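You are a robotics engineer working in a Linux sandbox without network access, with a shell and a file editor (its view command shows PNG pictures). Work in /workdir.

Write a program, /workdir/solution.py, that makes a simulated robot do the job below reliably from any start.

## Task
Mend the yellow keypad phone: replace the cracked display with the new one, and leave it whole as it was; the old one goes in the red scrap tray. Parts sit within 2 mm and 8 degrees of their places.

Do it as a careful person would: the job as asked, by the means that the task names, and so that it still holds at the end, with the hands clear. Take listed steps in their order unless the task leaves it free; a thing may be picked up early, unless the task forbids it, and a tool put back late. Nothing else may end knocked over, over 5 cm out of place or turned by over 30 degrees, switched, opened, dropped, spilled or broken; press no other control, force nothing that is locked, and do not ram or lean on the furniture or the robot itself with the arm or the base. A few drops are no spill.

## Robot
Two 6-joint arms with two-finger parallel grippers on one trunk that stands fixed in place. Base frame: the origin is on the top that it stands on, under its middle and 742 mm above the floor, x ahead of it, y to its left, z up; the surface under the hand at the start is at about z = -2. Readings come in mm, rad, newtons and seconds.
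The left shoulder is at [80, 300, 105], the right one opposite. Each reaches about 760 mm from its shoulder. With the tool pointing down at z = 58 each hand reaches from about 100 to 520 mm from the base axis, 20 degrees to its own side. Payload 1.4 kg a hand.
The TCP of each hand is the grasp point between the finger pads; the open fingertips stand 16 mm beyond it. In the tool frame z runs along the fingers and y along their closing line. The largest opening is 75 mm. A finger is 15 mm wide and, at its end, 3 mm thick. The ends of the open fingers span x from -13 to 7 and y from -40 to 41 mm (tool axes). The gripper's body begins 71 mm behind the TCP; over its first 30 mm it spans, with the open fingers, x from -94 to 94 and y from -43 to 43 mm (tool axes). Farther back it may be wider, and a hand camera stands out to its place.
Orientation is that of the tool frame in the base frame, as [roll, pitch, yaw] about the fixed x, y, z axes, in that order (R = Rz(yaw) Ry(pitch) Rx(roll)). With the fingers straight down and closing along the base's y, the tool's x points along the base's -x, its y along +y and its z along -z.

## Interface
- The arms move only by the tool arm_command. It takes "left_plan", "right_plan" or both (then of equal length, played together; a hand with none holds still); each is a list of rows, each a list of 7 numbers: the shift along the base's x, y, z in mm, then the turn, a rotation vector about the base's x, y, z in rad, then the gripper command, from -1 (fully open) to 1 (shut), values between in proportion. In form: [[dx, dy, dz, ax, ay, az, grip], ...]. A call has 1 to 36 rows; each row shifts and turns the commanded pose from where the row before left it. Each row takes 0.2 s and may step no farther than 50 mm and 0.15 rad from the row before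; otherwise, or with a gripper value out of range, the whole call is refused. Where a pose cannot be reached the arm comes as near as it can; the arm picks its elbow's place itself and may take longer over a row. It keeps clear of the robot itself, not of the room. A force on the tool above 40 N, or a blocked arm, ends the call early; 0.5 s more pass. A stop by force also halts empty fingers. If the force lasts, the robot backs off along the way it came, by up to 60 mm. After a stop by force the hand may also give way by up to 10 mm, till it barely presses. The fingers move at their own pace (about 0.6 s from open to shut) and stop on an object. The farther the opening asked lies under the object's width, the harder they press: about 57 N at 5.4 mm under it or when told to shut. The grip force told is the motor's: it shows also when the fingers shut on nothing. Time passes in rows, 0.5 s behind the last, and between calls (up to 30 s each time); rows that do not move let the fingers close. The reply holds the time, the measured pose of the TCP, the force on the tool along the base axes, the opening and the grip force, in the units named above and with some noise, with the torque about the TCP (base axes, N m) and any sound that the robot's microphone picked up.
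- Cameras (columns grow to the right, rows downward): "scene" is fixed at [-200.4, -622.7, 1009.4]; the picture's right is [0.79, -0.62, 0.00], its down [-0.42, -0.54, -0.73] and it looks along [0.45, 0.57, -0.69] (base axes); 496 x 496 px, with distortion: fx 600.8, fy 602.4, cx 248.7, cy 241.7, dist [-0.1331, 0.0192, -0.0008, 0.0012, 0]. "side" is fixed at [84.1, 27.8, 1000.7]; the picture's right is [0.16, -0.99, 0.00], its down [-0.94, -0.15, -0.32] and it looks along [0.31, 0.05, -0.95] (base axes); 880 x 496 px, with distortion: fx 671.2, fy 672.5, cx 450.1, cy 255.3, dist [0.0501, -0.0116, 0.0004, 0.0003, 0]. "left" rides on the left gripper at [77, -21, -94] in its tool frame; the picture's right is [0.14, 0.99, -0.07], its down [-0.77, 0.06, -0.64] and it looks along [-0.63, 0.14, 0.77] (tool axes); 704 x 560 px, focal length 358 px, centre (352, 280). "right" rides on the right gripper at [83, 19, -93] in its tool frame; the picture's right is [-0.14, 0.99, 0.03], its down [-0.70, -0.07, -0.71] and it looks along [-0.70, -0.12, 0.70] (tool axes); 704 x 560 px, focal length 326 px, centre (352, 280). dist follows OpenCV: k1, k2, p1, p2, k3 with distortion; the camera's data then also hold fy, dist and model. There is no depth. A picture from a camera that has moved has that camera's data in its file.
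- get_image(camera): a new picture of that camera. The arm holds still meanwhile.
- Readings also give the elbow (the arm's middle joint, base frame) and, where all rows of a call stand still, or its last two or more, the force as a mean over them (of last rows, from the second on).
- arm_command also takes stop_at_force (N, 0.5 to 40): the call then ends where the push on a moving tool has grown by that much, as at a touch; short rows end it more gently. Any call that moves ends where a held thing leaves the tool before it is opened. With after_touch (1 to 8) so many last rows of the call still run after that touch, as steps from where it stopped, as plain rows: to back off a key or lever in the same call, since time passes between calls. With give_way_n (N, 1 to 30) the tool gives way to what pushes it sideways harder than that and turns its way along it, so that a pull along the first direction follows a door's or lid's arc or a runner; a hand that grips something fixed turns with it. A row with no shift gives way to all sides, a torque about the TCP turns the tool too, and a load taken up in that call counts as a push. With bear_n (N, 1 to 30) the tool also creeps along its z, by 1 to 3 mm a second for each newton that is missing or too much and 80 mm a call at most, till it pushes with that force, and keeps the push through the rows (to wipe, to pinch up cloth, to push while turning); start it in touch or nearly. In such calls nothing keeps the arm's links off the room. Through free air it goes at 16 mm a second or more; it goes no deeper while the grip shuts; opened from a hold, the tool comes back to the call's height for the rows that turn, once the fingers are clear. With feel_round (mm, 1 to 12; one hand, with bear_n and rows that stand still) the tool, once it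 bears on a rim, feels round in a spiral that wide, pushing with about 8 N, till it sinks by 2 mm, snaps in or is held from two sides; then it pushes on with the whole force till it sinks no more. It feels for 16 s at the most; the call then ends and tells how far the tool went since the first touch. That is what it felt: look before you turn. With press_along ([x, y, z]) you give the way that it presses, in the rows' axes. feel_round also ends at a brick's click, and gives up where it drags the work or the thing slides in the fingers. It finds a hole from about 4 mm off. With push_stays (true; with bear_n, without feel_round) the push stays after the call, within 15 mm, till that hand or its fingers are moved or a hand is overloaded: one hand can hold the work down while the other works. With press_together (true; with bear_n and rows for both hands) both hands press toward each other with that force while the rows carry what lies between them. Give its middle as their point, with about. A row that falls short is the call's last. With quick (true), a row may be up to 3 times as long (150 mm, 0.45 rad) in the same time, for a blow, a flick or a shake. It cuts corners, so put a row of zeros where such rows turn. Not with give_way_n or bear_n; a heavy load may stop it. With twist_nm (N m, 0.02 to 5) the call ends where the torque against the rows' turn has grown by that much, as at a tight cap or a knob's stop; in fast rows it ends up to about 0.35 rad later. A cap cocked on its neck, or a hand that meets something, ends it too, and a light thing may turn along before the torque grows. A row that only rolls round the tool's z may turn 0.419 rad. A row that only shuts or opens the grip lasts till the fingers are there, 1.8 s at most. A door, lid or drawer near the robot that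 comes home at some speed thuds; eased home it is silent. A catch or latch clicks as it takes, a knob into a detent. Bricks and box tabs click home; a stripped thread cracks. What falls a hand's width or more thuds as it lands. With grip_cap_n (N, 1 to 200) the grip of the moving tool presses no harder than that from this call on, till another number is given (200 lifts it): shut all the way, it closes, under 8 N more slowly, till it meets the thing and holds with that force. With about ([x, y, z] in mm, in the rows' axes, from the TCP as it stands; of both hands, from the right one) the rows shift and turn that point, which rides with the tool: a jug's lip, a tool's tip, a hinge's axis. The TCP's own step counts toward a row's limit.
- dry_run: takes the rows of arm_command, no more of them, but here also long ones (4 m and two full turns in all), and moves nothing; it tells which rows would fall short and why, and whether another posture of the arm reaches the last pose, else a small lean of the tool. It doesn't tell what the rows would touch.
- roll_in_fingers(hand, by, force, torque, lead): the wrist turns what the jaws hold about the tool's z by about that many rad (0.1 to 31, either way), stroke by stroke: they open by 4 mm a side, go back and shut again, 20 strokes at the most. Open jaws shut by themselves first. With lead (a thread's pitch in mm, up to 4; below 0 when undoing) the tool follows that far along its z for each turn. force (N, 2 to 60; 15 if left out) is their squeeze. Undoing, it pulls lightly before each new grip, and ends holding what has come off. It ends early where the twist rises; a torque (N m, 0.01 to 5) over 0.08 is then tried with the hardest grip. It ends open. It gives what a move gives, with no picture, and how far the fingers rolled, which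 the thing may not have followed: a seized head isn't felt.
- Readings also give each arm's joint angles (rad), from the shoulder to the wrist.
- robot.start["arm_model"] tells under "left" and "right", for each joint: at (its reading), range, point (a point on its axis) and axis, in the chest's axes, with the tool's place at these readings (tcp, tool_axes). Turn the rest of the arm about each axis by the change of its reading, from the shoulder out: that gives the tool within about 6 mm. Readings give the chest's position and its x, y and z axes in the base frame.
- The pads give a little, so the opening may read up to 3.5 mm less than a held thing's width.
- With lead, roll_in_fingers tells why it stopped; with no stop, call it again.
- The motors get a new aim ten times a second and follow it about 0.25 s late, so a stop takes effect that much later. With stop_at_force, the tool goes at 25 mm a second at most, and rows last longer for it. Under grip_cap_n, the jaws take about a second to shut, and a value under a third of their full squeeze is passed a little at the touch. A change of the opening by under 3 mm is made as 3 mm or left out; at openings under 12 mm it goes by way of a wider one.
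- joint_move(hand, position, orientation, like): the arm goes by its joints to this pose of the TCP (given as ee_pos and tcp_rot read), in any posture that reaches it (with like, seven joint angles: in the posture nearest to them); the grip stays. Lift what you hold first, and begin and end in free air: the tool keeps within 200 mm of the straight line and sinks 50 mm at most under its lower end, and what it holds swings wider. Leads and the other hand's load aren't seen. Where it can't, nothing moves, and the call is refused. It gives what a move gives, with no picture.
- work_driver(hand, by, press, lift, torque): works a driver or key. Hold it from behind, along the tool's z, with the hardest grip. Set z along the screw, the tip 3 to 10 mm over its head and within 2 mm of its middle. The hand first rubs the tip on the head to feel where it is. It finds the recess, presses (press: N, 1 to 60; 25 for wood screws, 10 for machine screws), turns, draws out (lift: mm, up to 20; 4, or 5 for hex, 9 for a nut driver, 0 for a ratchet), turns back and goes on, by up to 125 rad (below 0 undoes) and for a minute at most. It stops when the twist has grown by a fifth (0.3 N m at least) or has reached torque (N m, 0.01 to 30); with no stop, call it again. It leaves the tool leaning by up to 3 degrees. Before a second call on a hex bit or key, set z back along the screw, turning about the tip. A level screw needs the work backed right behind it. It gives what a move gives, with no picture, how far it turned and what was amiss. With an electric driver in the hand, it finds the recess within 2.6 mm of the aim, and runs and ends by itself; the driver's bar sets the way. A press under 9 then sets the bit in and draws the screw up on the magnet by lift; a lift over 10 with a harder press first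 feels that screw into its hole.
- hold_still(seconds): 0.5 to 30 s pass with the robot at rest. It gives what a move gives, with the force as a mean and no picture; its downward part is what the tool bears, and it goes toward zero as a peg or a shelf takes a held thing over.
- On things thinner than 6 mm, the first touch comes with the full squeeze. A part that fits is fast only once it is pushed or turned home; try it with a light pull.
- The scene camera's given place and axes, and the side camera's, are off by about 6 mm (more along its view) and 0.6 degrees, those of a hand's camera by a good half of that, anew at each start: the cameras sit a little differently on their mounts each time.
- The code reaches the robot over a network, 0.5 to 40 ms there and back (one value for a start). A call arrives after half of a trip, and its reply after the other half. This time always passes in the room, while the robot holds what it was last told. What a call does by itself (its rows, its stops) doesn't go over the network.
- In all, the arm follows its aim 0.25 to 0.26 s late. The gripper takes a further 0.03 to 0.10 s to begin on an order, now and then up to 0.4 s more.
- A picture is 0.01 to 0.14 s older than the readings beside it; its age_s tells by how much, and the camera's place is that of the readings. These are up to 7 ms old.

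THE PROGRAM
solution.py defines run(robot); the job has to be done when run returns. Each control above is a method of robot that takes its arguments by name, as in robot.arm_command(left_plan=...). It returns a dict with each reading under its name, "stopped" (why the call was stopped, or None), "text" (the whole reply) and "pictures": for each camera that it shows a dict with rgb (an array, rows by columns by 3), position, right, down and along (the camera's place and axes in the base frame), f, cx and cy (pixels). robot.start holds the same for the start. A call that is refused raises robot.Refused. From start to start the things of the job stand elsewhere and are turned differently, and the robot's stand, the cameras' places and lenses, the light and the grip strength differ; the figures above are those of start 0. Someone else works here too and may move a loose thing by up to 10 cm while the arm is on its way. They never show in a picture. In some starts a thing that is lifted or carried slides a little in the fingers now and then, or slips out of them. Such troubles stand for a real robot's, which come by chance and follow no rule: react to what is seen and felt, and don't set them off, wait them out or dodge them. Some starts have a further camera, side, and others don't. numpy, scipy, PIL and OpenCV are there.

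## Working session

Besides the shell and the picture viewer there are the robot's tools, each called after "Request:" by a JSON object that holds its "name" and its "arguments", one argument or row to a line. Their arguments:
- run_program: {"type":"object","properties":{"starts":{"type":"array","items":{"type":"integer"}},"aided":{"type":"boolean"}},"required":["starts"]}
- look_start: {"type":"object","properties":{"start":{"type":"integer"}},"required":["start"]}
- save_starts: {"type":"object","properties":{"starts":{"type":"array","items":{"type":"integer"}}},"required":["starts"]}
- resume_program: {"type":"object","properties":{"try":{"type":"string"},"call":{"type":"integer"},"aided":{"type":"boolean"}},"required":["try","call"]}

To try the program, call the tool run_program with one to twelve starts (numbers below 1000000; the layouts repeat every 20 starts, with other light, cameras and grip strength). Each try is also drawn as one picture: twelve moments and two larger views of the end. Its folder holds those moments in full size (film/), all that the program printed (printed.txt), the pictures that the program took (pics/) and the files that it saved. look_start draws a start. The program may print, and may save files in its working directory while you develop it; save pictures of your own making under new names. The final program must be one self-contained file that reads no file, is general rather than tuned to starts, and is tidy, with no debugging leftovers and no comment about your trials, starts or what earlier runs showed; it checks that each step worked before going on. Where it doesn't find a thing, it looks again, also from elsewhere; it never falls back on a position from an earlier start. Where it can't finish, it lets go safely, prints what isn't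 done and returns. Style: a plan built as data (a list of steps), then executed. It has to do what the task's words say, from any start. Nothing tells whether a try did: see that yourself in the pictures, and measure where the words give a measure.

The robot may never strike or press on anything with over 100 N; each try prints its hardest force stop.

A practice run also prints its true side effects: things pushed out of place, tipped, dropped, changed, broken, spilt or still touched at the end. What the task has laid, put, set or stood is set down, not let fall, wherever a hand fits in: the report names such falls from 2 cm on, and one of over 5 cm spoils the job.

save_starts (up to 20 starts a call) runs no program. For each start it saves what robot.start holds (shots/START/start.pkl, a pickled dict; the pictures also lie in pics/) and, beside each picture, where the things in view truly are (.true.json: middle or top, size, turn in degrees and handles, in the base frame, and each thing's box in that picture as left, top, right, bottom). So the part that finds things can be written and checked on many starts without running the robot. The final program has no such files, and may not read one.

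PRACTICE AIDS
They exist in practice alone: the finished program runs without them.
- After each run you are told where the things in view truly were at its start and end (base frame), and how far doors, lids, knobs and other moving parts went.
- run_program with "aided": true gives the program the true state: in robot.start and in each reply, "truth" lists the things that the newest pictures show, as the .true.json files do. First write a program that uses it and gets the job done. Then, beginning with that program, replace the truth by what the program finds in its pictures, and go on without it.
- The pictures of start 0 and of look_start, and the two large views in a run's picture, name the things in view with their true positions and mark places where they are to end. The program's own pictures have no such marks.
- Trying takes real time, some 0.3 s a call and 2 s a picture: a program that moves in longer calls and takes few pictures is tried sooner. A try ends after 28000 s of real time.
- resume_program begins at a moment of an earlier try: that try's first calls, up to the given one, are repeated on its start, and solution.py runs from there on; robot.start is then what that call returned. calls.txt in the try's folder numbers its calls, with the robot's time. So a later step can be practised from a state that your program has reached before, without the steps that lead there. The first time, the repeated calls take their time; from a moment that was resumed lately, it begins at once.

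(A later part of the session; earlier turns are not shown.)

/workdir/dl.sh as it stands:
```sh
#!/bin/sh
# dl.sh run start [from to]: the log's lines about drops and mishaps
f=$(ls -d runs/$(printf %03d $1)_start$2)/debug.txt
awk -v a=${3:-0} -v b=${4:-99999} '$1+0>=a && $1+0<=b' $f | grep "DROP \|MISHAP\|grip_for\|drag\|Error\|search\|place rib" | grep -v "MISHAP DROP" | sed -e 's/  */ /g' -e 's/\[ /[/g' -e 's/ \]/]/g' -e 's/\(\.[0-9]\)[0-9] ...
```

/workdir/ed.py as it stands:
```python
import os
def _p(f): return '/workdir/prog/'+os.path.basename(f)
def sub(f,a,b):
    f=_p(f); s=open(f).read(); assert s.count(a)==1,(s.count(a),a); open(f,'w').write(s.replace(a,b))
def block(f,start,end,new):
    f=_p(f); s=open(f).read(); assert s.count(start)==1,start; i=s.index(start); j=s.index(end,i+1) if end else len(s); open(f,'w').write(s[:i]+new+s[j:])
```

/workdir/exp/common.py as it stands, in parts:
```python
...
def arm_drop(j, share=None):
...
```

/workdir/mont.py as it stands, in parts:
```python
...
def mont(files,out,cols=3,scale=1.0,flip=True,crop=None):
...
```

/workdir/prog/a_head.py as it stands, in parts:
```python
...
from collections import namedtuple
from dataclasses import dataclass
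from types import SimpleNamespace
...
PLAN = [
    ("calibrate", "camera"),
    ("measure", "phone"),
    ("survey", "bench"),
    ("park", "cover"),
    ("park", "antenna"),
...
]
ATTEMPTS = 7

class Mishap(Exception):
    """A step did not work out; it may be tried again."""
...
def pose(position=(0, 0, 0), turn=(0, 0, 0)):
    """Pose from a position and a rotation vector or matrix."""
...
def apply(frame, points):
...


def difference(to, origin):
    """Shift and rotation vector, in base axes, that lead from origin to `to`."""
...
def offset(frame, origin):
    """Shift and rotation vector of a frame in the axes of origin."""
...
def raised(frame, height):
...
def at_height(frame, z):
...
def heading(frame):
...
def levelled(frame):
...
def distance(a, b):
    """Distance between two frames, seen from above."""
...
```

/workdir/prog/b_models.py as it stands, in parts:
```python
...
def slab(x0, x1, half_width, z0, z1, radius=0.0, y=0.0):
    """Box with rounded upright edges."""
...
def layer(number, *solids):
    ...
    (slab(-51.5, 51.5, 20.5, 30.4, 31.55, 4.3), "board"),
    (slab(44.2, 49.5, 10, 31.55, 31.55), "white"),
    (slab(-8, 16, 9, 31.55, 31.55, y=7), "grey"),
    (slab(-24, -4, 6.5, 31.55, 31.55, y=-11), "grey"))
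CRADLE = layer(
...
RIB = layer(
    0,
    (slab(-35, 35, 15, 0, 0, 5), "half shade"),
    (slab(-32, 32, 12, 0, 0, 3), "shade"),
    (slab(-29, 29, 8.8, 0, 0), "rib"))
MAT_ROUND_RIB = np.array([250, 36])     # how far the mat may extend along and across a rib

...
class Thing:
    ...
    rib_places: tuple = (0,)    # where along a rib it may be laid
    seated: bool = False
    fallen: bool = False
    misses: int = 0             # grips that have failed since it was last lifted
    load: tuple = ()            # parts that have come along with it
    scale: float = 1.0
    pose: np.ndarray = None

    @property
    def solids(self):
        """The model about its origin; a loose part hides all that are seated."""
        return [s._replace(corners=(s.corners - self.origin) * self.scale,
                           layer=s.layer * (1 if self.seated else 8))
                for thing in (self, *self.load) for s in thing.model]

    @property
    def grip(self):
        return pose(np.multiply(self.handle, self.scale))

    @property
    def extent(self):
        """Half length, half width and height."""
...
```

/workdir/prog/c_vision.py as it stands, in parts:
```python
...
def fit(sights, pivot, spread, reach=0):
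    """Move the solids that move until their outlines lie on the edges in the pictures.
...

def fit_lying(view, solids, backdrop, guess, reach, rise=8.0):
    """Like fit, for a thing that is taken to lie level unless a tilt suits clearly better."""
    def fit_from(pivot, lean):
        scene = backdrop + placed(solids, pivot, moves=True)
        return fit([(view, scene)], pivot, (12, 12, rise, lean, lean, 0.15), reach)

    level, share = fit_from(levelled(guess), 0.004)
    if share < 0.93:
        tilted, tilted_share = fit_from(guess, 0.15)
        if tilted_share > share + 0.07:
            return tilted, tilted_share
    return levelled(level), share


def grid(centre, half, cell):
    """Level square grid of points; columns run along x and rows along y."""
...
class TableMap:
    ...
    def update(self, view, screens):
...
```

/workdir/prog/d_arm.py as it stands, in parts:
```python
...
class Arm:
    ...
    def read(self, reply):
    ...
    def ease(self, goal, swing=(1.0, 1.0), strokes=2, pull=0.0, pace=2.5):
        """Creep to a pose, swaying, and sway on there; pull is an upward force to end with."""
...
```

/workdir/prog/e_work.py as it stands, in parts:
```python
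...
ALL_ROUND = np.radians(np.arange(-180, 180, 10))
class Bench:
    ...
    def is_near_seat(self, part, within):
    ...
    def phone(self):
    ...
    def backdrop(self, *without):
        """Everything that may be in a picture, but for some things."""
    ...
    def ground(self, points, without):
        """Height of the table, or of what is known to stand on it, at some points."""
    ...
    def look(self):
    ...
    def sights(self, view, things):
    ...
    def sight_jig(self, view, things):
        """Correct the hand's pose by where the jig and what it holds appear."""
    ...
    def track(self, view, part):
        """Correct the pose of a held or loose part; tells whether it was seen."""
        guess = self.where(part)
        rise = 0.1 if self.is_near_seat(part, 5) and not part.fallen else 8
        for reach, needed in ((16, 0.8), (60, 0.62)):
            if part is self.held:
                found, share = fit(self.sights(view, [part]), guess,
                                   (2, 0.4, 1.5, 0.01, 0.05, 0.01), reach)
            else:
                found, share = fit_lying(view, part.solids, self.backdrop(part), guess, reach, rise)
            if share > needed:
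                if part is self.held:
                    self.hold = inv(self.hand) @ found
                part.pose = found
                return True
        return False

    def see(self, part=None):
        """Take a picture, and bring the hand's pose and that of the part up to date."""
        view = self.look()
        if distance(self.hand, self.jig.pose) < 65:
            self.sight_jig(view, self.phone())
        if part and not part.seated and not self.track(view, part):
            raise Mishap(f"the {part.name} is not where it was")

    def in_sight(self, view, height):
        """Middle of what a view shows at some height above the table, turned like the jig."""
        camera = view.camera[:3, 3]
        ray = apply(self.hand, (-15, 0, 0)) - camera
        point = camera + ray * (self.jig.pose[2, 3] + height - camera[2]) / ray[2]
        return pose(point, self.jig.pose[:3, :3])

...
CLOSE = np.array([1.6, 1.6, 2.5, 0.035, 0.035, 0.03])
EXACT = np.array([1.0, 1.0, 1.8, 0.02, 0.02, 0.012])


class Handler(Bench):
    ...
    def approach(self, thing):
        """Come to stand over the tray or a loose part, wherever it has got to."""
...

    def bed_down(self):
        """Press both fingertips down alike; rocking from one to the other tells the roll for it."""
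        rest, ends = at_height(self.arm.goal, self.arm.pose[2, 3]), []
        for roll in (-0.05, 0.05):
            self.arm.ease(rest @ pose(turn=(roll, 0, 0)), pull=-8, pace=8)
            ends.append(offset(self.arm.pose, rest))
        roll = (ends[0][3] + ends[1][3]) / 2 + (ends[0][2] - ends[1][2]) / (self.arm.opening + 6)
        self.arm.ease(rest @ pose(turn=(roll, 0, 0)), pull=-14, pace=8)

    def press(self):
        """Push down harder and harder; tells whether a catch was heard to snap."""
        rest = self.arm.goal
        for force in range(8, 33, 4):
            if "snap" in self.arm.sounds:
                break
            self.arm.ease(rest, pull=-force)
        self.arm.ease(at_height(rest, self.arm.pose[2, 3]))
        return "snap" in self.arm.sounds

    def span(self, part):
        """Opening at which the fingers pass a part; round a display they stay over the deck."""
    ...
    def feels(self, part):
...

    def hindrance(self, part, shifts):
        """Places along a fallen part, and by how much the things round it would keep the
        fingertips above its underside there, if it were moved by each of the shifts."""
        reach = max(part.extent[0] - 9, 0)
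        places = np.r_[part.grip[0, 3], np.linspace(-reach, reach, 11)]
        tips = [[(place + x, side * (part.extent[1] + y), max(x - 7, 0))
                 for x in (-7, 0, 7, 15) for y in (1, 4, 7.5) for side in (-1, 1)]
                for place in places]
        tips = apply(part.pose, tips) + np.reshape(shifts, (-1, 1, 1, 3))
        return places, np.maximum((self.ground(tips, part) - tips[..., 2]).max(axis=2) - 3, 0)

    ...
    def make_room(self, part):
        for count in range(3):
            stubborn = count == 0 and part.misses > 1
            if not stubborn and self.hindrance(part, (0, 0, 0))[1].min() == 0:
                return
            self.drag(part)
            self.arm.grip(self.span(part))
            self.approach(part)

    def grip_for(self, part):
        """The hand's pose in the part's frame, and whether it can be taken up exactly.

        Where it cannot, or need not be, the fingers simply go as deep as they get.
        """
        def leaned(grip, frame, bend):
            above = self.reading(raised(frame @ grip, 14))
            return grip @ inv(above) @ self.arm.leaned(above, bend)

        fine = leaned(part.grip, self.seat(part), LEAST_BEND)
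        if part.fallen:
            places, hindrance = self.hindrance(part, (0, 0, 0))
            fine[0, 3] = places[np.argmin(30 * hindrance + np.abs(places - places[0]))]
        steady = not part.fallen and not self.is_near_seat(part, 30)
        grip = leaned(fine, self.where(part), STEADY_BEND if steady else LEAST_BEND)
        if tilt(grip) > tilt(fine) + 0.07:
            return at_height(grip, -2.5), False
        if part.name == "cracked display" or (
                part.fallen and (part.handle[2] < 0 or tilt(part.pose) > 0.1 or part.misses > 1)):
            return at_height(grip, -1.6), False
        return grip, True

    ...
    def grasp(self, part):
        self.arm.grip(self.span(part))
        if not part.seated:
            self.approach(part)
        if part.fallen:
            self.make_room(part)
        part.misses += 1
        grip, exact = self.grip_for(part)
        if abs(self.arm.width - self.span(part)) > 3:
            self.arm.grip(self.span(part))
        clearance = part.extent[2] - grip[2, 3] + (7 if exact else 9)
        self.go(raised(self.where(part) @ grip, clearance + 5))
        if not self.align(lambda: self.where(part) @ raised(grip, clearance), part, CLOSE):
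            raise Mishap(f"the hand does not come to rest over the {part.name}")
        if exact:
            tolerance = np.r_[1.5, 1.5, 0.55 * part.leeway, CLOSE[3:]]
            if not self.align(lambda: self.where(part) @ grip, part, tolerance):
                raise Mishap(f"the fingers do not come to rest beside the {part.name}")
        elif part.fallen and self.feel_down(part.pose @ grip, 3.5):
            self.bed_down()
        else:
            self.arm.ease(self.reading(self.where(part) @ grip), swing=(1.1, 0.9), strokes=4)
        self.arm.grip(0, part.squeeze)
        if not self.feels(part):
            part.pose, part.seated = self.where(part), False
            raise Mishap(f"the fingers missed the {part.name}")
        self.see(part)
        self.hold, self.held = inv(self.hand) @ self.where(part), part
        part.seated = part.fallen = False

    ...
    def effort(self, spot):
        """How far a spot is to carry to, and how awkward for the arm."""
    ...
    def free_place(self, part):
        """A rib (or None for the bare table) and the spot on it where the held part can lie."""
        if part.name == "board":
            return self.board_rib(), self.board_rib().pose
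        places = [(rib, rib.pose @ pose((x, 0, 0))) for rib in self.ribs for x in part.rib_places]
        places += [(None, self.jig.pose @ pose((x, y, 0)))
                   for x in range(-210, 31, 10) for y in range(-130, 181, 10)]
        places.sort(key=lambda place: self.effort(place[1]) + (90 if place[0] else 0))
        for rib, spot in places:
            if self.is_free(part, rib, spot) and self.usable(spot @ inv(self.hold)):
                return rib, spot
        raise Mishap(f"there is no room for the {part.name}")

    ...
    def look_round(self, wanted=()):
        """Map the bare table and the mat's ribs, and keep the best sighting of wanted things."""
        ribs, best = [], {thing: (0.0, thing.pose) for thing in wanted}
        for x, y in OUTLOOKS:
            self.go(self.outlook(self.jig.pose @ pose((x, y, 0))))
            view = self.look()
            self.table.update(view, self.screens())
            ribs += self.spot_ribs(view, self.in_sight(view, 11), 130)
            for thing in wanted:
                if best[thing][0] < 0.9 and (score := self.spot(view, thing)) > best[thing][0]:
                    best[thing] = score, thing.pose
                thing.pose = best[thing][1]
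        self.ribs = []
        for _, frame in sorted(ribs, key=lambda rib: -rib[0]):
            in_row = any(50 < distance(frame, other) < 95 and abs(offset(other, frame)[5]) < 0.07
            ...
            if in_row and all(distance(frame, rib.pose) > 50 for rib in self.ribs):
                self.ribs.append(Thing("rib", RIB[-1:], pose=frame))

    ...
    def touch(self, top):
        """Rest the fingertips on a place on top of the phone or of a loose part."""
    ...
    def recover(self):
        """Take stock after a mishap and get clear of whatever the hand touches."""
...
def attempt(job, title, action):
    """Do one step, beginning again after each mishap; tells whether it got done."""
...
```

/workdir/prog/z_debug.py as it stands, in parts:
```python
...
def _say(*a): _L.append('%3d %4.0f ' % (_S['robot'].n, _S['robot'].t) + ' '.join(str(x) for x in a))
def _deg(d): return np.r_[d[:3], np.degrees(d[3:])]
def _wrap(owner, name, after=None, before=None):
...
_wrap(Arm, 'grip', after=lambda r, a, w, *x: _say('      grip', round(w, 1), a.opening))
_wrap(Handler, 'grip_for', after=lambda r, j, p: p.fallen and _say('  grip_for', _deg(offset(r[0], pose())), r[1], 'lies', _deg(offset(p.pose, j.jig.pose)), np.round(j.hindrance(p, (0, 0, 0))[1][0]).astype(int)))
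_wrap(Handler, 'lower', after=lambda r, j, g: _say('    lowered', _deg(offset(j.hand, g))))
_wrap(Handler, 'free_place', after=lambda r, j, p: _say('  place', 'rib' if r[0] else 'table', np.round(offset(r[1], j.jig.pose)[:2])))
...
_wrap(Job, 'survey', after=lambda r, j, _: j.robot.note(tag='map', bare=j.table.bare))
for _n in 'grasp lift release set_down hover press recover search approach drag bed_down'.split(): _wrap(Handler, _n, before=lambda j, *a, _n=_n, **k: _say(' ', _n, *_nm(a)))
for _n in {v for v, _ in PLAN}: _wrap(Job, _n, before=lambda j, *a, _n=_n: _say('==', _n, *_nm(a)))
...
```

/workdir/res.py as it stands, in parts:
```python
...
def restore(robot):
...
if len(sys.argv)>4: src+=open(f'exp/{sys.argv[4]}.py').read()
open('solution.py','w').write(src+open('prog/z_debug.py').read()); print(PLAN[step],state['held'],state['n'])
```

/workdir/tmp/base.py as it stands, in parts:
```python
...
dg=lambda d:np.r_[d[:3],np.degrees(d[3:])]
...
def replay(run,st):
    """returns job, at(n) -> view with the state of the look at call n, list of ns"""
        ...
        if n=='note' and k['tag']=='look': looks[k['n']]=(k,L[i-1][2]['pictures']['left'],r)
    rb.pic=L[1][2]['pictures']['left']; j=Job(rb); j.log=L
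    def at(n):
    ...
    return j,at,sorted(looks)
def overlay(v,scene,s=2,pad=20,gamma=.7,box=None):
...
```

View /workdir/tmp/m.png

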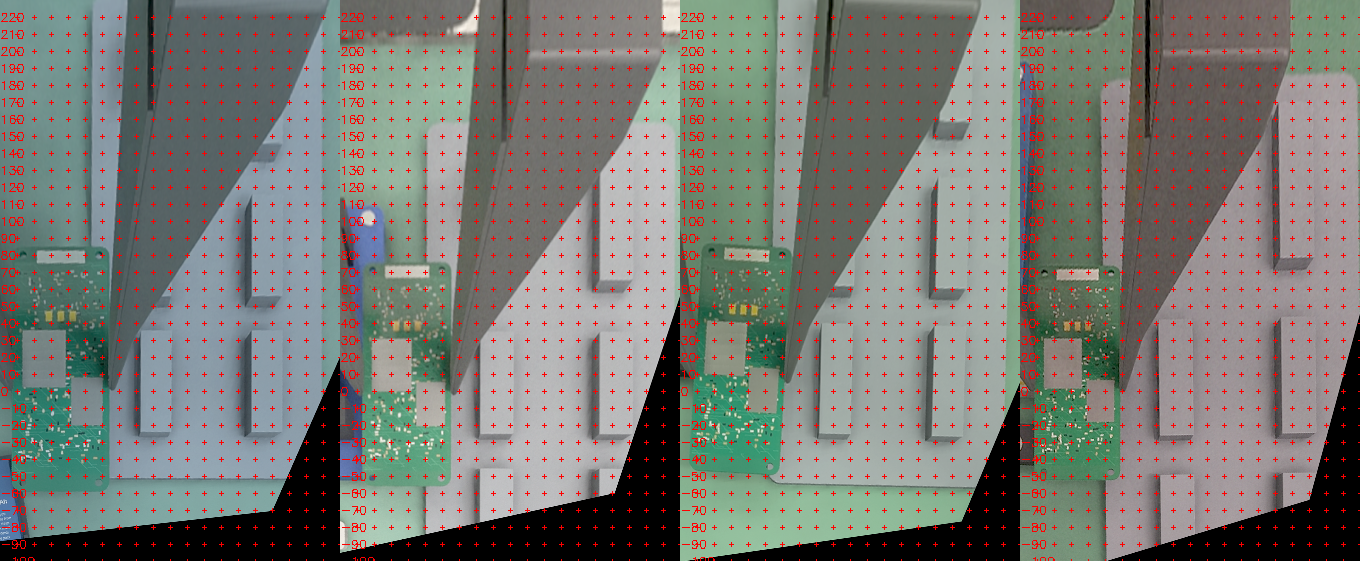

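```bash
cd /workdir && cat > tmp/t.py <<'E'
from ed import *
sub('a_head.py','ATTEMPTS = 7','ATTEMPTS = 10')
sub('b_models.py','''MAT_ROUND_RIB =''','''RIB_ON_MAT = layer(0, RIB[-1], (slab(-54, 200, 39, -11, -8), "rib"))
MAT_ROUND_RIB =''')
f='e_work.py'
sub(f,'RIB[-1:]','RIB_ON_MAT')
block(f,'    def bed_down(self):','    def press(self):','''    def bed_down(self, part):
        """Close lightly on a part while the fingertips are pressed onto what it lies on."""
        if offset(self.hand, part.pose)[2] > max(part.extent[2], 3.5):
            raise Mishap(f"something keeps the fingers from the {part.name}")
        rest = at_height(self.arm.goal, self.arm.pose[2, 3])
        self.arm.ease(rest, pull=-11, strokes=4)
        self.arm.grip(0, 9)
        if self.feels(part) and part.is_thin:
            self.arm.ease(rest, pull=-23, strokes=4)

''')
sub(f,'self.bed_down()','self.bed_down(part)')
sub(f,'(part.handle[2] < 0 or tilt','(part.is_thin or tilt')
sub('b_models.py','''    @property
    def extent(self):''','''    @property
    def is_thin(self):
        return self.extent[2] < 2

    @property
    def extent(self):''')
block(f,'    def hindrance(self, part, shifts):','    def grip_for(self, part):','''    def hindrance(self, part, shifts=(0, 0, 0), room=9.5):
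        """Places along a fallen part, and by how much the things round it would keep the
        fingertips too high there, if it were moved by each of the shifts."""
        reach = max(part.extent[0] - 9, 0)
        places = np.r_[part.grip[0, 3], np.linspace(-reach, reach, 11)]

        def beside(ys):
            points = [[(place + x, side * (part.extent[1] + y), max(x - 7, 0))
                       for x in (-7, 0, 7, 15) for y in ys for side in (-1, 1)] for place in places]
            return apply(part.pose, points) + np.reshape(shifts, (-1, 1, 1, 3))

        tips, edges = beside(np.linspace(1, room, 4)), beside([-4] * 4)
        needed = np.maximum(self.ground(edges, part), tips[..., 2] - 2) + max(part.handle[2], 1)
        return places, np.maximum((self.ground(tips, part) - needed).max(axis=2), 0)

    def drag(self, part):
        """Draw a fallen part with the fingertips toward where there is more room for them."""
        lengths, angles = np.arange(8, 100, 8), ALL_ROUND[::3] + heading(self.jig.pose)
        shifts = np.array([(length * np.cos(angle), length * np.sin(angle), 0)
                           for length in lengths for angle in angles])
        body = apply(part.pose, grid(0, 1, 0.25).reshape(-1, 3) * (part.extent - 2))
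        bottom = np.maximum(body[:, 2] - 1, self.ground(body, part))
        climbs = (self.ground(body + shifts[:, None], part) - bottom).max(axis=1).clip(0)
        climbs = np.maximum.accumulate(climbs.reshape(len(lengths), -1)).ravel()
        costs = (1.5 * climbs.clip(0, 3) + self.hindrance(part, shifts)[1].min(axis=1).clip(0, 2) * 2
                 + self.hindrance(part, shifts, 15)[1].clip(0, 2).mean(axis=1) * 0.4
                 + norm(shifts, axis=1) * 0.03)
        shift = shifts[costs.argmin()]
        shift *= 2 * min(1, 0.8 * part.extent[0] / norm(shift))     # the tips slide half the way
        self.touch(levelled(part.pose @ pose((0, 0, part.extent[2]))))
        self.arm.ease(pose(shift) @ raised(self.arm.goal, -5), strokes=4)
        part.pose = pose(shift / 2) @ part.pose
        self.recover()

    def make_room(self, part):
        for count in range(4):
            if self.hindrance(part)[1].min() == 0 and (count or part.misses == 0):
                return
            self.drag(part)
            self.arm.grip(self.span(part))
            self.approach(part)

''')
sub(f,'self.hindrance(part, (0, 0, 0))','self.hindrance(part)')
sub('z_debug.py',"np.round(j.hindrance(p, (0, 0, 0))[1][0]).astype(int)","round(j.hindrance(p)[1].min(), 1)")
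sub('z_debug.py',"_deg(offset(r[0], pose())), r[1], 'lies'","r[0][[0, 2], 3], r[1], 'lies'")
sub('z_debug.py'," drag bed_down'"," bed_down'")
sub('z_debug.py',"_wrap(Handler, 'lower',","_wrap(Handler, 'drag', before=lambda j, p: _S.update(d0=p.pose), after=lambda r, j, p: _say('  drag from', np.round(_deg(offset(_S['d0'], j.jig.pose))), 'by', np.round(offset(p.pose, j.jig.pose) - offset(_S['d0'], j.jig.pose))[:2]))\n_wrap(Handler, 'lower',")
E
python - < tmp/t.py; sed -i 's/RIB\[-1:\]/RIB_ON_MAT/' res.py tmp/base.py; ./lg.sh 37 13 212 218; cat > exp/e7.py <<'E'
def run(robot):
    j, step = restore(robot); b = j.held; back = [v for v, n in PLAN[9:] if n == b.name][0]
    globals()['print'] = lambda *a: None
    for s in (0.35, 0.55, 0.45):
        for verb, share in (('park', s), (back, 0.9 - s)):
            arm_drop(j, share)
            if not attempt(j, verb, lambda: getattr(j, verb)(b)): return
E
python res.py 37 13 214 e7
```

```text
212 376 see [0.87] hand-part [-1.56 0.14 -0.97 0.13 -0.02 -0.1]
212 376 lift board
214 380 see [0.85, 0.92] hold [-1.42 0.11 -1.11 0.03 -0.09 -0.08] seat [0.74 0.87 10.72 -0.3 -0.04 -0.07]
214 380 place rib [-100. -133.]
215 384 travel [197. 98. 39.] 3 [-2.31 0.02 -1.2 -0.3 0.58 -0.05]
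216 384 ribs [(0.59, 220.0, 50.0, 9)]
216 384 set_down
217 387 travel [218. 49. 39.] 3 [-0.43 -2.8 -0.7 -0.33 0.37 0.13]
218 388 travel [218. 49. 28.] 3 [-2.7 -0.15 -0.53 -0.14 0.64 0.13]
('park', 'board') board 214
```

Request:
{"name": "resume_program", "arguments": {
  "try": "037_start13",
  "call": 214
}}

```text
start 13: the program ran to its end; ended at 1876 s after 602 calls; force stops 0; side effects: none; picture: runs/047_start13/film.png
truly, at the start (base frame, mm): new display middle [342.0, 76.0, 10.0], turned -81.0 degrees; keypad phone front middle [310.0, 199.0, 25.0], turned -85.0 degrees; yellow phone cover middle [310.0, 199.0, 30.0], turned -85.0 degrees; red scrap tray top [371.0, 334.0, 2.0], turned -87.0 degrees; small main board middle [411.0, -241.0, 11.0], turned -85.0 degrees; red scrap tray middle [371.0, 334.0, 9.0], turned -87.0 degrees; rear camera middle [473.0, -255.0, 12.0], turned -85.0 degrees; phone earpiece middle [469.0, -207.0, 11.0], turned -85.0 degrees; small phone frame middle [289.0, -254.0, 11.0], turned -85.0 degrees; blue parts mat middle [350.0, -194.0, 4.0], turned -85.0 degrees; large shield middle [404.0, -169.0, 11.0], turned -85.0 degrees; sim reader middle [338.0, -172.0, 11.0], turned -85.0 degrees; front camera middle [465.0, -159.0, 12.0], turned -85.0 degrees; vibration motor middle [282.0, -177.0, 11.0], turned -85.0 degrees; leaflet middle [575.0, 193.0, 124.0], turned -81.0 degrees; small shield middle [400.0, -117.0, 11.0], turned -85.0 degrees
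truly, at the end (base frame, mm): new display middle [338.0, 75.0, 10.0], turned -80.0 degrees; key mat middle [288.0, 197.0, 25.0], turned -85.0 degrees; long circuit board middle [272.0, 126.0, -1.0], turned -79.0 degrees; blue phone battery middle [270.0, 378.0, 2.0], turned -85.0 degrees; keypad phone front middle [310.0, 199.0, 25.0], turned -85.0 degrees; speaker module middle [180.0, 141.0, 1.0], turned -85.0 degrees; antenna module middle [213.0, 155.0, 1.0], turned -92.0 degrees; battery cradle middle [270.0, 378.0, 0.0], turned -85.0 degrees; yellow phone cover middle [250.0, 298.0, 5.0], turned -85.0 degrees; red scrap tray top [371.0, 334.0, 2.0], turned -87.0 degrees; grey parts mat middle [244.0, 26.0, 3.0], turned -79.0 degrees; small main board middle [411.0, -241.0, 11.0], turned -85.0 degrees; rear camera middle [473.0, -255.0, 12.0], turned -85.0 degrees; phone earpiece middle [469.0, -207.0, 11.0], turned -85.0 degrees; small phone frame middle [289.0, -254.0, 11.0], turned -85.0 degrees; blue parts mat middle [350.0, -194.0, 4.0], turned -85.0 degrees
```

```bash
cd /workdir && ./dl.sh 47 13
```

```text
 2 0 place rib [-100. -133.]
 3 386 DROP board [-50. -49. 38.]
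 20 429 drag from [-37. -67. 2. 0. 0. 1.] by [-7. 4.]
 33 465 drag from [-44. -65. 2. 0. 0. 0.] by [8. -14.]
 46 498 drag from [-42. -71. 3. 0. 0. 3.] by [0. -8.]
 59 531 drag from [-42. -71. 3. 0. 0. 4.] by [0. -8.]
 62 533 grip_for [-7.8 -1.6] False lies [-41.8 -70.9 2.8 0. 0. 3.4] 1.2
 70 556 !! MISHAP the fingers missed the board 
 86 596 drag from [-42. -69. 3. 0. 0. 4.] by [-0. -8.]
 99 628 drag from [-41. -69. 3. 0. 0. 4.] by [0. -8.]
112 662 drag from [-42. -69. 3. 0. 0. 4.] by [0. -8.]
125 694 drag from [-42. -70. 3. 0. 0. 4.] by [0. -8.]
128 697 grip_for [-39.1 -1.6] False lies [-41.5 -69.3 2.7 0. 0. 3.6] 1.2
139 725 !! MISHAP the fingers missed the board 
155 767 drag from [-41. -68. 3. 0. 0. 4.] by [-8. -14.]
168 800 drag from [-46. -73. 4. 0. 0. 4.] by [4. -7.]
181 833 drag from [-46. -74. 3. 0. 0. 4.] by [4. -7.]
194 866 drag from [-45. -74. 3. 0. 0. 4.] by [4. -7.]
197 869 grip_for [-1.8 -1.6] False lies [-44.3 -73.2 2.8 0. 0. 4.1] 1.2
205 891 !! MISHAP the fingers missed the board 
221 931 drag from [-45. -71. 3. 0. 0. 5.] by [0. -8.]
234 963 drag from [-44. -71. 3. 0. 0. 5.] by [0. -8.]
247 996 drag from [-44. -72. 3. 0. 0. 4.] by [-0. -8.]
260 1029 drag from [-45. -72. 3. 0. 0. 4.] by [0. -8.]
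263 1032 grip_for [-1.8 -1.6] False lies [-44.8 -72.1 2.8 0. 0. 4.3] 1.2
271 1054 !! MISHAP the fingers missed the board 
287 1096 drag from [-45. -69. 3. 0. 0. 5.] by [-8. -14.]
300 1129 drag from [-50. -75. 4. 0. 0. 6.] by [4. -7.]
313 1162 drag from [-49. -75. 3. 0. 0. 6.] by [0. -8.]
326 1195 drag from [-49. -75. 3. 0. 0. 6.] by [0. -8.]
329 1197 grip_for [-31.3 -1.6] False lies [-49.7 -75.5 2.9 0. 0. 5.5] 0.0
341 1229 !! MISHAP the fingers missed the board 
357 1269 drag from [-50. -74. 3. 0. 0. 6.] by [-0. -8.]
370 1302 drag from [-49. -74. 3. 0. 0. 6.] by [0. -8.]
383 1334 drag from [-50. -74. 3. 0. 0. 6.] by [0. -8.]
396 1367 drag from [-49. -74. 3. 0. 0. 5.] by [0. -8.]
399 1370 grip_for [-1.8 -1.6] False lies [-49.1 -74.5 2.7 0. 0. 5.4] 1.3
407 1392 !! MISHAP the fingers missed the board 
423 1432 drag from [-49. -72. 3. 0. 0. 6.] by [-0. -8.]
436 1465 drag from [-49. -72. 3. 0. 0. 6.] by [0. -8.]
449 1498 drag from [-49. -73. 3. 0. 0. 6.] by [0. -8.]
462 1531 drag from [-49. -73. 3. 0. 0. 6.] by [-0. -8.]
465 1533 grip_for [-1.8 -1.6] False lies [-49.0 -73.3 2.9 0. 0. 5.6] 1.0
473 1555 !! MISHAP the fingers missed the board 
488 1591 drag from [-49. -71. 3. 0. 0. 6.] by [0. -8.]
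501 1624 drag from [-49. -71. 3. 0. 0. 6.] by [-0. -8.]
514 1657 drag from [-49. -71. 3. 0. 0. 6.] by [-0. -8.]
527 1690 drag from [-49. -72. 3. 0. 0. 6.] by [0. -8.]
530 1693 grip_for [-1.8 -1.6] False lies [-49.6 -71.7 2.9 0. 0. 5.9] 1.0
538 1715 !! MISHAP the fingers missed the board 
554 1755 drag from [-49. -70. 3. 0. 0. 6.] by [0. -8.]
567 1790 drag from [-49. -70. 3. 0. 0. 6.] by [8. -14.]
581 1824 drag from [-47. -72. 3. 0. 0. 6.] by [0. -8.]
594 1857 drag from [-47. -72. 3. 0. 0. 6.] by [0. -8.]
597 1860 grip_for [-1.8 -1.6] False lies [-47.0 -71.8 2.7 0. 0. 5.7] 1.3
602 1876 !! MISHAP something keeps the fingers from the board 
```

```bash
cd /workdir; python pv.py 1.0 3 47:13:62 47:13:329 47:13:597 crop=130,130,600,540
```

```text
(no output)
```

View /workdir/tmp/m.png

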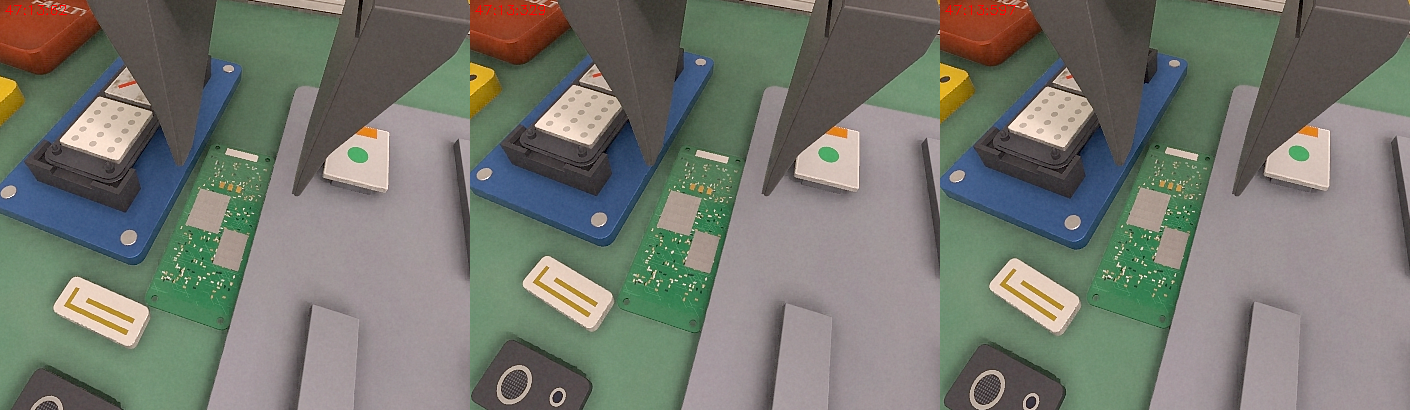

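```bash
cd /workdir && cat > tmp/t.py <<'E'
exec(open('tmp/base.py').read().replace("rb.pic=L[1][2]['pictures']['left']","rb.pic=[x[2]['pictures']['left'] for x in L[1:] if x[0]=='get_image'][0]"))
ims=[]
for run,st,N in ((47,13,(7,23,62,64,329,331,597)),(44,12,(24,27,54,87,301,452,744)),(37,13,(326,332,340,354,400))):
    j,at,ns=replay(run,st)
    for n in N:
        n=min(ns,key=lambda m:abs(m-n)); v=at(n); b=j.parts['board']
        if j.held: continue
        nx=ns[min(ns.index(n)+1,len(ns)-1)]; at(nx); P=b.pose; v=at(n); b.pose=P
        out=[]
        for lean,rise in ((0.004,8),(0.15,8)):
            f,s=fit(j.sights(v,[b]),b.pose,(12,12,rise,lean,lean,.15),16); out.append('%s %.2f'%(np.round(dg(offset(f,j.jig.pose))[:5],1),s))
        h0=j.hand
        try: j.sight_jig(v,j.phone()); d=np.round(dg(difference(j.hand,h0)),1)
        except Mishap: d=None
        print(run,n,*out,d)
        if (run,n) in ((47,62),(47,597),(37,326)): v=at(n); b.pose=f; ims.append(overlay(v,j.sights(v,[b])[0][1],s=2))
mont(ims,'tmp/m.png',3)
E
python - < tmp/t.py; sed -i "s/rb.pic=L\[1\]\[2\]\['pictures'\]\['left'\]/rb.pic=[x[2]['pictures']['left'] for x in L[1:] if x[0]=='get_image'][0]/" tmp/base.py
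```

```text
47 8 [-37.3 -66.4   2.6  -0.   -0.1] 0.69 [-37.2 -66.4   2.3  -0.7  -0.4] 0.69 [ 2.   2.  -1.8  0.3  0.1  0. ]
47 23 [-44.  -64.5   2.4  -0.   -0. ] 0.69 [-44.1 -64.6   2.5  -0.6   0. ] 0.69 [ 2.5  2.5 -2.   0.5 -0.   0. ]
47 62 [-41.8 -70.9   2.8  -0.    0. ] 0.78 [-41.9 -70.9   3.1  -1.    0.2] 0.79 [ 2.6  3.1 -2.6  0.7  0.   0.1]
47 65 [-42.2 -71.1   2.8  -0.    0.1] 0.84 [-42.4 -71.1   3.1  -0.8   0.3] 0.85 [ 2.9  3.6 -2.4  0.7  0.1  0. ]
47 329 [-49.7 -75.5   3.   -0.   -0. ] 0.82 [-49.8 -75.6   3.   -1.   -0.1] 0.82 [ 2.9  2.9 -3.1  0.7  0.1 -0.1]
47 329 [-49.7 -75.5   3.   -0.   -0. ] 0.82 [-49.8 -75.6   3.   -1.   -0.1] 0.82 [ 2.9  2.9 -3.1  0.7  0.1 -0.1]
47 597 [-47.  -71.8   2.7  -0.   -0. ] 0.80 [-47.1 -71.9   2.8  -0.9  -0.1] 0.80 [ 2.4  2.7 -2.9  0.7 -0.  -0.1]
44 24 [-36.1 -72.    1.5  -0.   -0. ] 0.92 [-36.1 -72.    1.4  -0.2  -0.1] 0.91 [ 2.5  2.6 -1.4  0.4 -0.1  0.1]
44 27 [-35.4 -71.8   0.9  -0.   -0.1] 0.89 [-35.4 -71.8   0.9  -0.2  -0.2] 0.89 [ 2.1  2.7 -1.2  0.3 -0.1 -0.1]
44 54 [-39.7 -74.4   1.   -0.   -0. ] 0.92 [-39.7 -74.4   1.   -0.4  -0. ] 0.94 [ 3.   2.7 -0.9  0.2 -0.2  0.2]
44 87 [-41.4 -80.2   1.2  -0.    0. ] 0.94 [-41.5 -80.2   1.3  -0.4   0.1] 0.95 [ 2.9  2.1 -1.3  0.4 -0.3  0.1]
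44 301 [ -54.9 -100.6    4.9    9.     0. ] 0.78 [ -54.9 -100.6    4.9    9.     0. ] 0.78 [ 2.5  2.6 -2.3  0.4  0.  -0.1]
44 452 [-50.2 -66.2   6.5  14.4  -0.3] 0.91 [-50.2 -66.2   6.4  14.5  -0.4] 0.91 [ 2.7  3.2 -1.3  0.1  0.1  0. ]
44 744 [ -71.6 -122.6    5.5   -9.    -0.5] 0.96 [ -71.7 -122.6    5.5   -9.    -0.5] 0.96 [ 4.1  2.9 -2.8  0.3 -0.1 -0.1]
37 326 [-39.8 -68.5   6.3  -6.8   1.6] 0.68 [-39.8 -68.5   6.2  -6.8   1.6] 0.68 [ 1.9  1.5 -1.1  0.4 -0.2 -0.1]
37 333 [-40.3 -69.9   6.5  -5.    1.1] 0.75 [-40.3 -69.9   6.5  -5.    1.1] 0.75 [ 2.6  3.1 -2.8  0.6  0.1 -0. ]
37 340 [-40.7 -69.8   6.5  -5.    1.1] 0.64 [-41.  -69.9   7.1  -5.3   1.6] 0.64 [ 2.8  2.4 -2.2  0.5  0.  -0. ]
37 354 [-40.5 -69.1   7.   -4.9   1.6] 0.67 [-40.5 -69.1   7.   -4.9   1.6] 0.67 [ 2.5  1.6 -2.3  0.5 -0.1 -0.1]
37 387 [-40.4 -69.7   7.   -5.    1.4] 0.74 [-40.3 -69.7   6.7  -5.1   1.1] 0.75 [ 2.5  2.9 -2.9  0.6  0.1 -0. ]
```

View /workdir/tmp/m.png

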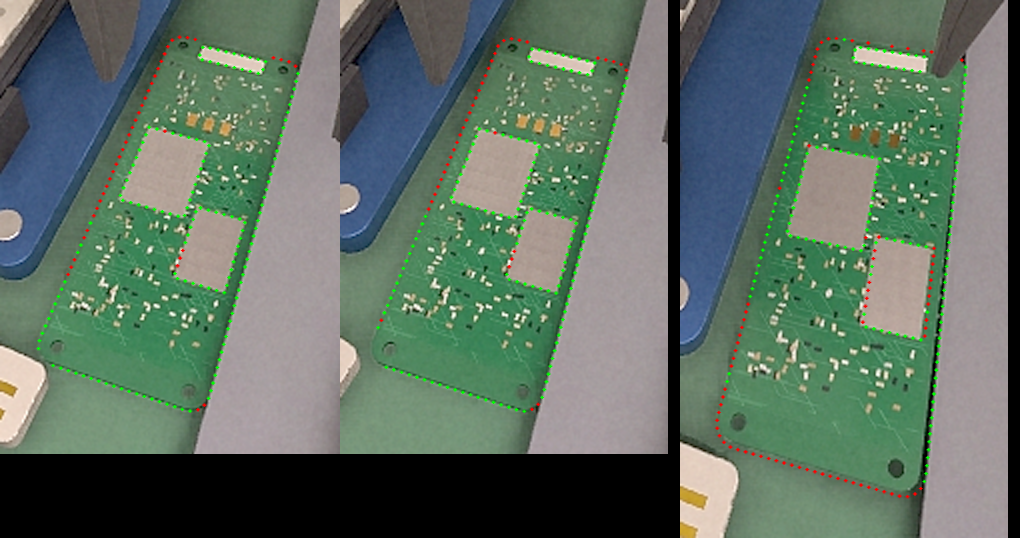

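```bash
cd /workdir && cat > tmp/t.py <<'E'
from ed import *
sub('a_head.py','from dataclasses import dataclass','from contextlib import suppress\nfrom dataclasses import dataclass')
sub('b_models.py','''    (slab(44.2, 49.5, 10, 31.55, 31.55), "white"),
    (slab(-8, 16, 9, 31.55, 31.55, y=7), "grey"),
    (slab(-24, -4, 6.5, 31.55, 31.55, y=-11), "grey"))''','''    (slab(44.2, 49.5, 10, 31.55, 31.55), "white", 2),
    (slab(-8, 16, 9, 31.55, 31.55, y=7), "grey", 2),
    (slab(-24, -4, 6.5, 31.55, 31.55, y=-11), "grey", 2))''')
f='c_vision.py'
sub(f,'reach, rise=8.0):','reach, rise=8.0, margin=0.03):')
sub(f,'''unless a tilt suits clearly better."""''','''unless a tilt suits better by a margin."""''')
sub(f,'''    if share < 0.93:''','''    if share < 1 - margin:''')
sub(f,'share + 0.07:','share + margin:')
f='e_work.py'
sub(f,'''        rise = 0.1 if self.is_near_seat(part, 5) and not part.fallen else 8
''','''        laid = {} if part.fallen else dict(rise=0.1 if self.is_near_seat(part, 5) else 8, margin=0.07)
''')
sub(f,'''fit_lying(view, part.solids, self.backdrop(part), guess, reach, rise)''','''fit_lying(view, part.solids, self.backdrop(part), guess, reach,
                                         **laid)''')
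block(f,'    def see(self, part=None):','    def in_sight(','''    def look_closely(self, part):
        """Take a picture; near the jig, or round a fallen part, correct the hand's pose by it."""
        view = self.look()
        if distance(self.hand, self.jig.pose) < 65 and not (part and part.fallen):
            self.sight_jig(view, self.phone())
        elif distance(self.hand, self.jig.pose) < 150 and part and part.fallen:
            with suppress(Mishap):
                self.sight_jig(view, self.phone())
        return view

    def see(self, part=None):
        """Bring the hand's pose and that of the part up to date."""
        view = self.look_closely(part)
        if part and not part.seated and not self.track(view, part):
            raise Mishap(f"the {part.name} is not where it was")

''')
sub(f,'''            view = self.look()
            if not (thing is not self.tray''','''            view = self.look_closely(thing)
            if not (thing is not self.tray''')
block(f,'    def hindrance(self, part','    def grip_for(self, part):','''    def finger_room(self, part, shifts):
        """Places along a fallen part, and the room for a fingertip on either side of each,
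        if the part were moved by each of the shifts."""
        reach = max(part.extent[0] - 9, 0)
        places = np.r_[part.grip[0, 3], np.linspace(-reach, reach, 11)]
        place, side, gap, along = np.meshgrid(places, (-1, 1), np.arange(1, 16, 1.5), (-7, 0, 7, 13),
                                              indexing="ij")
        tips = np.stack([place + along, side * (part.extent[1] + gap), (along - 7).clip(0)], axis=-1)
        tips = apply(part.pose, tips) + np.reshape(shifts, (-1, 1, 1, 1, 1, 3))
        free = self.ground(tips, part) < tips[..., :1, :, 2] + max(part.handle[2], 1.5)
        return places, 1.5 * np.cumprod(free.all(axis=-1), axis=-1).sum(axis=-1)

    def best_place(self, part):
        """Where along a fallen part to take it, and the room for the fingertips there."""
        places, room = self.finger_room(part, (0, 0, 0))
        room = room[0].min(axis=1)
        best = np.argmax(room.clip(0, AMPLE_ROOM + 3) - 0.08 * np.abs(places - places[0]))
        return places[best], room[best]

    def best_shift(self, part, failed):
        """A short way, not uphill and unlike those that failed, to where there is more room."""
        lengths = np.array([4, 8, 12, 18, 24, 32, 40, 48, 64, 80])[:, None]
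        angles = ALL_ROUND[::3] + heading(part.pose)
        directions = np.c_[np.cos(angles), np.sin(angles), 0 * angles]
        shifts = lengths[..., None] * directions
        body = apply(part.pose, grid(0, 1, 0.25).reshape(-1, 3) * (part.extent - 2))
        bottom = np.maximum(body[:, 2] + 1, self.ground(body, part))
        climb = (self.ground(body + shifts[:, :, None], part) - bottom).max(axis=2).clip(0, 2)
        room = self.finger_room(part, shifts)[1]
        gain = room.min(axis=2).max(axis=1).clip(0, AMPLE_ROOM + 3) + 0.25 * room.mean(axis=(1, 2))
        cost = 6 * np.maximum.accumulate(climb) + 0.05 * lengths - gain.reshape(climb.shape)
        cost += sum(10 * (directions @ shift > 0.8 * norm(shift)) for shift in failed)
        shift = shifts.reshape(-1, 3)[cost.argmin()]
        return shift * min(1, 0.8 * part.extent[0] / norm(shift))

    def make_room(self, part):
        """Drag a fallen part away from what hinders the fingers; their tips slide half the way."""
        failed = []
        for count in range(5):
            if self.best_place(part)[1] >= AMPLE_ROOM - count and (count or not part.misses):
                return
            before, shift = part.pose, self.best_shift(part, failed)
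            self.touch(levelled(part.pose @ pose((0, 0, part.extent[2]))))
            self.arm.ease(pose(2 * shift) @ raised(self.arm.goal, -5), strokes=4)
            part.pose = pose(shift) @ before
            self.recover()
            self.arm.grip(self.span(part))
            self.approach(part)
            if (part.pose - before)[:3, 3] @ shift < 0.3 * shift @ shift:
                failed.append(shift)

''')
sub(f,'''            places, hindrance = self.hindrance(part)
            fine[0, 3] = places[np.argmin(30 * hindrance + np.abs(places - places[0]))]
''','''            fine[0, 3] = self.best_place(part)[0]
''')
sub(f,'''EXACT = np.array([1.0, 1.0, 1.8, 0.02, 0.02, 0.012])
''','''EXACT = np.array([1.0, 1.0, 1.8, 0.02, 0.02, 0.012])
AMPLE_ROOM = 9      # for a fingertip beside a part
''')
sub(f,'''        places = [(rib, rib.pose @ pose((x, 0, 0))) for rib in self.ribs for x in part.rib_places]
        places += [(None, self.jig.pose @ pose((x, y, 0)))
                   for x in range(-210, 31, 10) for y in range(-130, 181, 10)]
        places.sort(key=lambda place: self.effort(place[1]) + (90 if place[0] else 0))
        for rib, spot in places:
''','''        places = [(90, rib, rib.pose @ pose((x, 0, 0))) for rib in self.ribs for x in part.rib_places]
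        places += [(80 if y < -10 else 0, None, self.jig.pose @ pose((x, y, 0)))
                   for x in range(-210, 31, 10) for y in range(-130, 181, 10)]
        for _, rib, spot in sorted(places, key=lambda place: place[0] + self.effort(place[2])):
''')
sub(f,'''where the held part can lie."""''','''where the held part can lie.

        The mat and the way to it are kept free as long as there is room elsewhere.
        """''')
f='z_debug.py'
sub(f,"round(j.hindrance(p)[1].min(), 1)","j.best_place(p)[1]")
block(f,"_wrap(Handler, 'drag',","_wrap(Handler, 'lower',","_wrap(Handler, 'best_shift', after=lambda r, j, p, f: _say('  drag from', np.round(_deg(offset(p.pose, j.jig.pose))), j.best_place(p)[1], 'by', np.round(r @ j.jig.pose[:3, :2])))\n")
E
python - < tmp/t.py; python res.py 37 13 214 e7; cat > tmp/t.py <<'E'
exec(open('tmp/base.py').read())
j,at,ns=replay(47,13); b=j.parts['board']
for n in (23,62,597):
    v=at(n); j.sight_jig(v,j.phone()); print(j.track(v,b),dg(offset(b.pose,j.jig.pose))); t=time.time()
    print(j.finger_room(b,(0,0,0))[1][0].T,j.best_place(b),j.best_shift(b,[])@j.jig.pose[:3,:2],time.time()-t)
E
python - < tmp/t.py
```

```text
('park', 'board') board 214
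True [-41.25 -61.99   0.38   0.     0.     0.28]
[[ 9.  12.  10.5 10.5 10.5 10.5  9.   9.   9.   9.   7.5  7.5]
 [ 0.   0.   0.   0.   0.   0.   0.   0.   0.   0.   0.   0. ]] (np.float64(-1.8689131545859072), np.float64(0.0)) [ 0.02 -4.  ] 0.2689402103424072
True [-38.99 -67.6    0.49   0.     0.     3.5 ]
[[4.5 3.  3.  4.5 4.5 4.5 4.5 4.5 4.5 4.5 4.5 4.5]
 [4.5 7.5 7.5 6.  6.  6.  4.5 4.5 4.5 3.  3.  3. ]] (np.float64(-1.8689131545859072), np.float64(4.5)) [-3.58  1.78] 0.2735714912414551
True [-44.45 -68.91   0.18   0.     0.     5.64]
[[3.  1.5 1.5 1.5 1.5 3.  3.  3.  3.  4.5 4.5 4.5]
 [6.  0.  9.  9.  7.5 7.5 6.  4.5 4.5 3.  3.  1.5]] (np.float64(-1.8689131545859072), np.float64(3.0)) [1.65 3.64] 0.24755215644836426
```

```bash
cd /workdir && sed -i 's/slab(-54, 200, 39, -11, -8)/slab(-54, 200, 42, -11, -8)/' prog/b_models.py && python res.py 37 13 214 e7
```

```text
('park', 'board') board 214
```

Request:
{"name": "resume_program", "arguments": {
  "try": "037_start13",
  "call": 214
}}

```text
start 13: the program ran to its end; ended at 1981 s after 665 calls; force stops 0; side effects: none; picture: runs/048_start13/film.png
truly, at the start (base frame, mm): new display middle [342.0, 76.0, 10.0], turned -81.0 degrees; keypad phone front middle [310.0, 199.0, 25.0], turned -85.0 degrees; yellow phone cover middle [310.0, 199.0, 30.0], turned -85.0 degrees; red scrap tray top [371.0, 334.0, 2.0], turned -87.0 degrees; small main board middle [411.0, -241.0, 11.0], turned -85.0 degrees; red scrap tray middle [371.0, 334.0, 9.0], turned -87.0 degrees; rear camera middle [473.0, -255.0, 12.0], turned -85.0 degrees; phone earpiece middle [469.0, -207.0, 11.0], turned -85.0 degrees; small phone frame middle [289.0, -254.0, 11.0], turned -85.0 degrees; blue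 parts mat middle [350.0, -194.0, 4.0], turned -85.0 degrees; large shield middle [404.0, -169.0, 11.0], turned -85.0 degrees; sim reader middle [338.0, -172.0, 11.0], turned -85.0 degrees; front camera middle [465.0, -159.0, 12.0], turned -85.0 degrees; vibration motor middle [282.0, -177.0, 11.0], turned -85.0 degrees; leaflet middle [575.0, 193.0, 124.0], turned -81.0 degrees; small shield middle [400.0, -117.0, 11.0], turned -85.0 degrees
truly, at the end (base frame, mm): new display middle [342.0, 76.0, 10.0], turned -81.0 degrees; key mat middle [288.0, 197.0, 25.0], turned -85.0 degrees; long circuit board middle [286.0, 133.0, -1.0], turned -83.0 degrees; blue phone battery middle [270.0, 378.0, 2.0], turned -85.0 degrees; keypad phone front middle [310.0, 199.0, 25.0], turned -85.0 degrees; speaker module middle [180.0, 141.0, 1.0], turned -85.0 degrees; antenna module middle [214.0, 153.0, 1.0], turned -91.0 degrees; battery cradle middle [270.0, 378.0, 0.0], turned -85.0 degrees; yellow phone cover middle [250.0, 298.0, 5.0], turned -85.0 degrees; cracked display middle [330.0, 200.0, 25.0], turned -85.0 degrees; red scrap tray top [371.0, 334.0, 2.0], turned -87.0 degrees; grey parts mat middle [246.0, 29.0, 3.0], turned -81.0 degrees; small main board middle [411.0, -241.0, 11.0], turned -85.0 degrees; rear camera middle [473.0, -255.0, 12.0], turned -85.0 degrees; phone earpiece middle [469.0, -207.0, 11.0], turned -85.0 degrees; small phone frame middle [289.0, -254.0, 11.0], turned -85.0 degrees
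```

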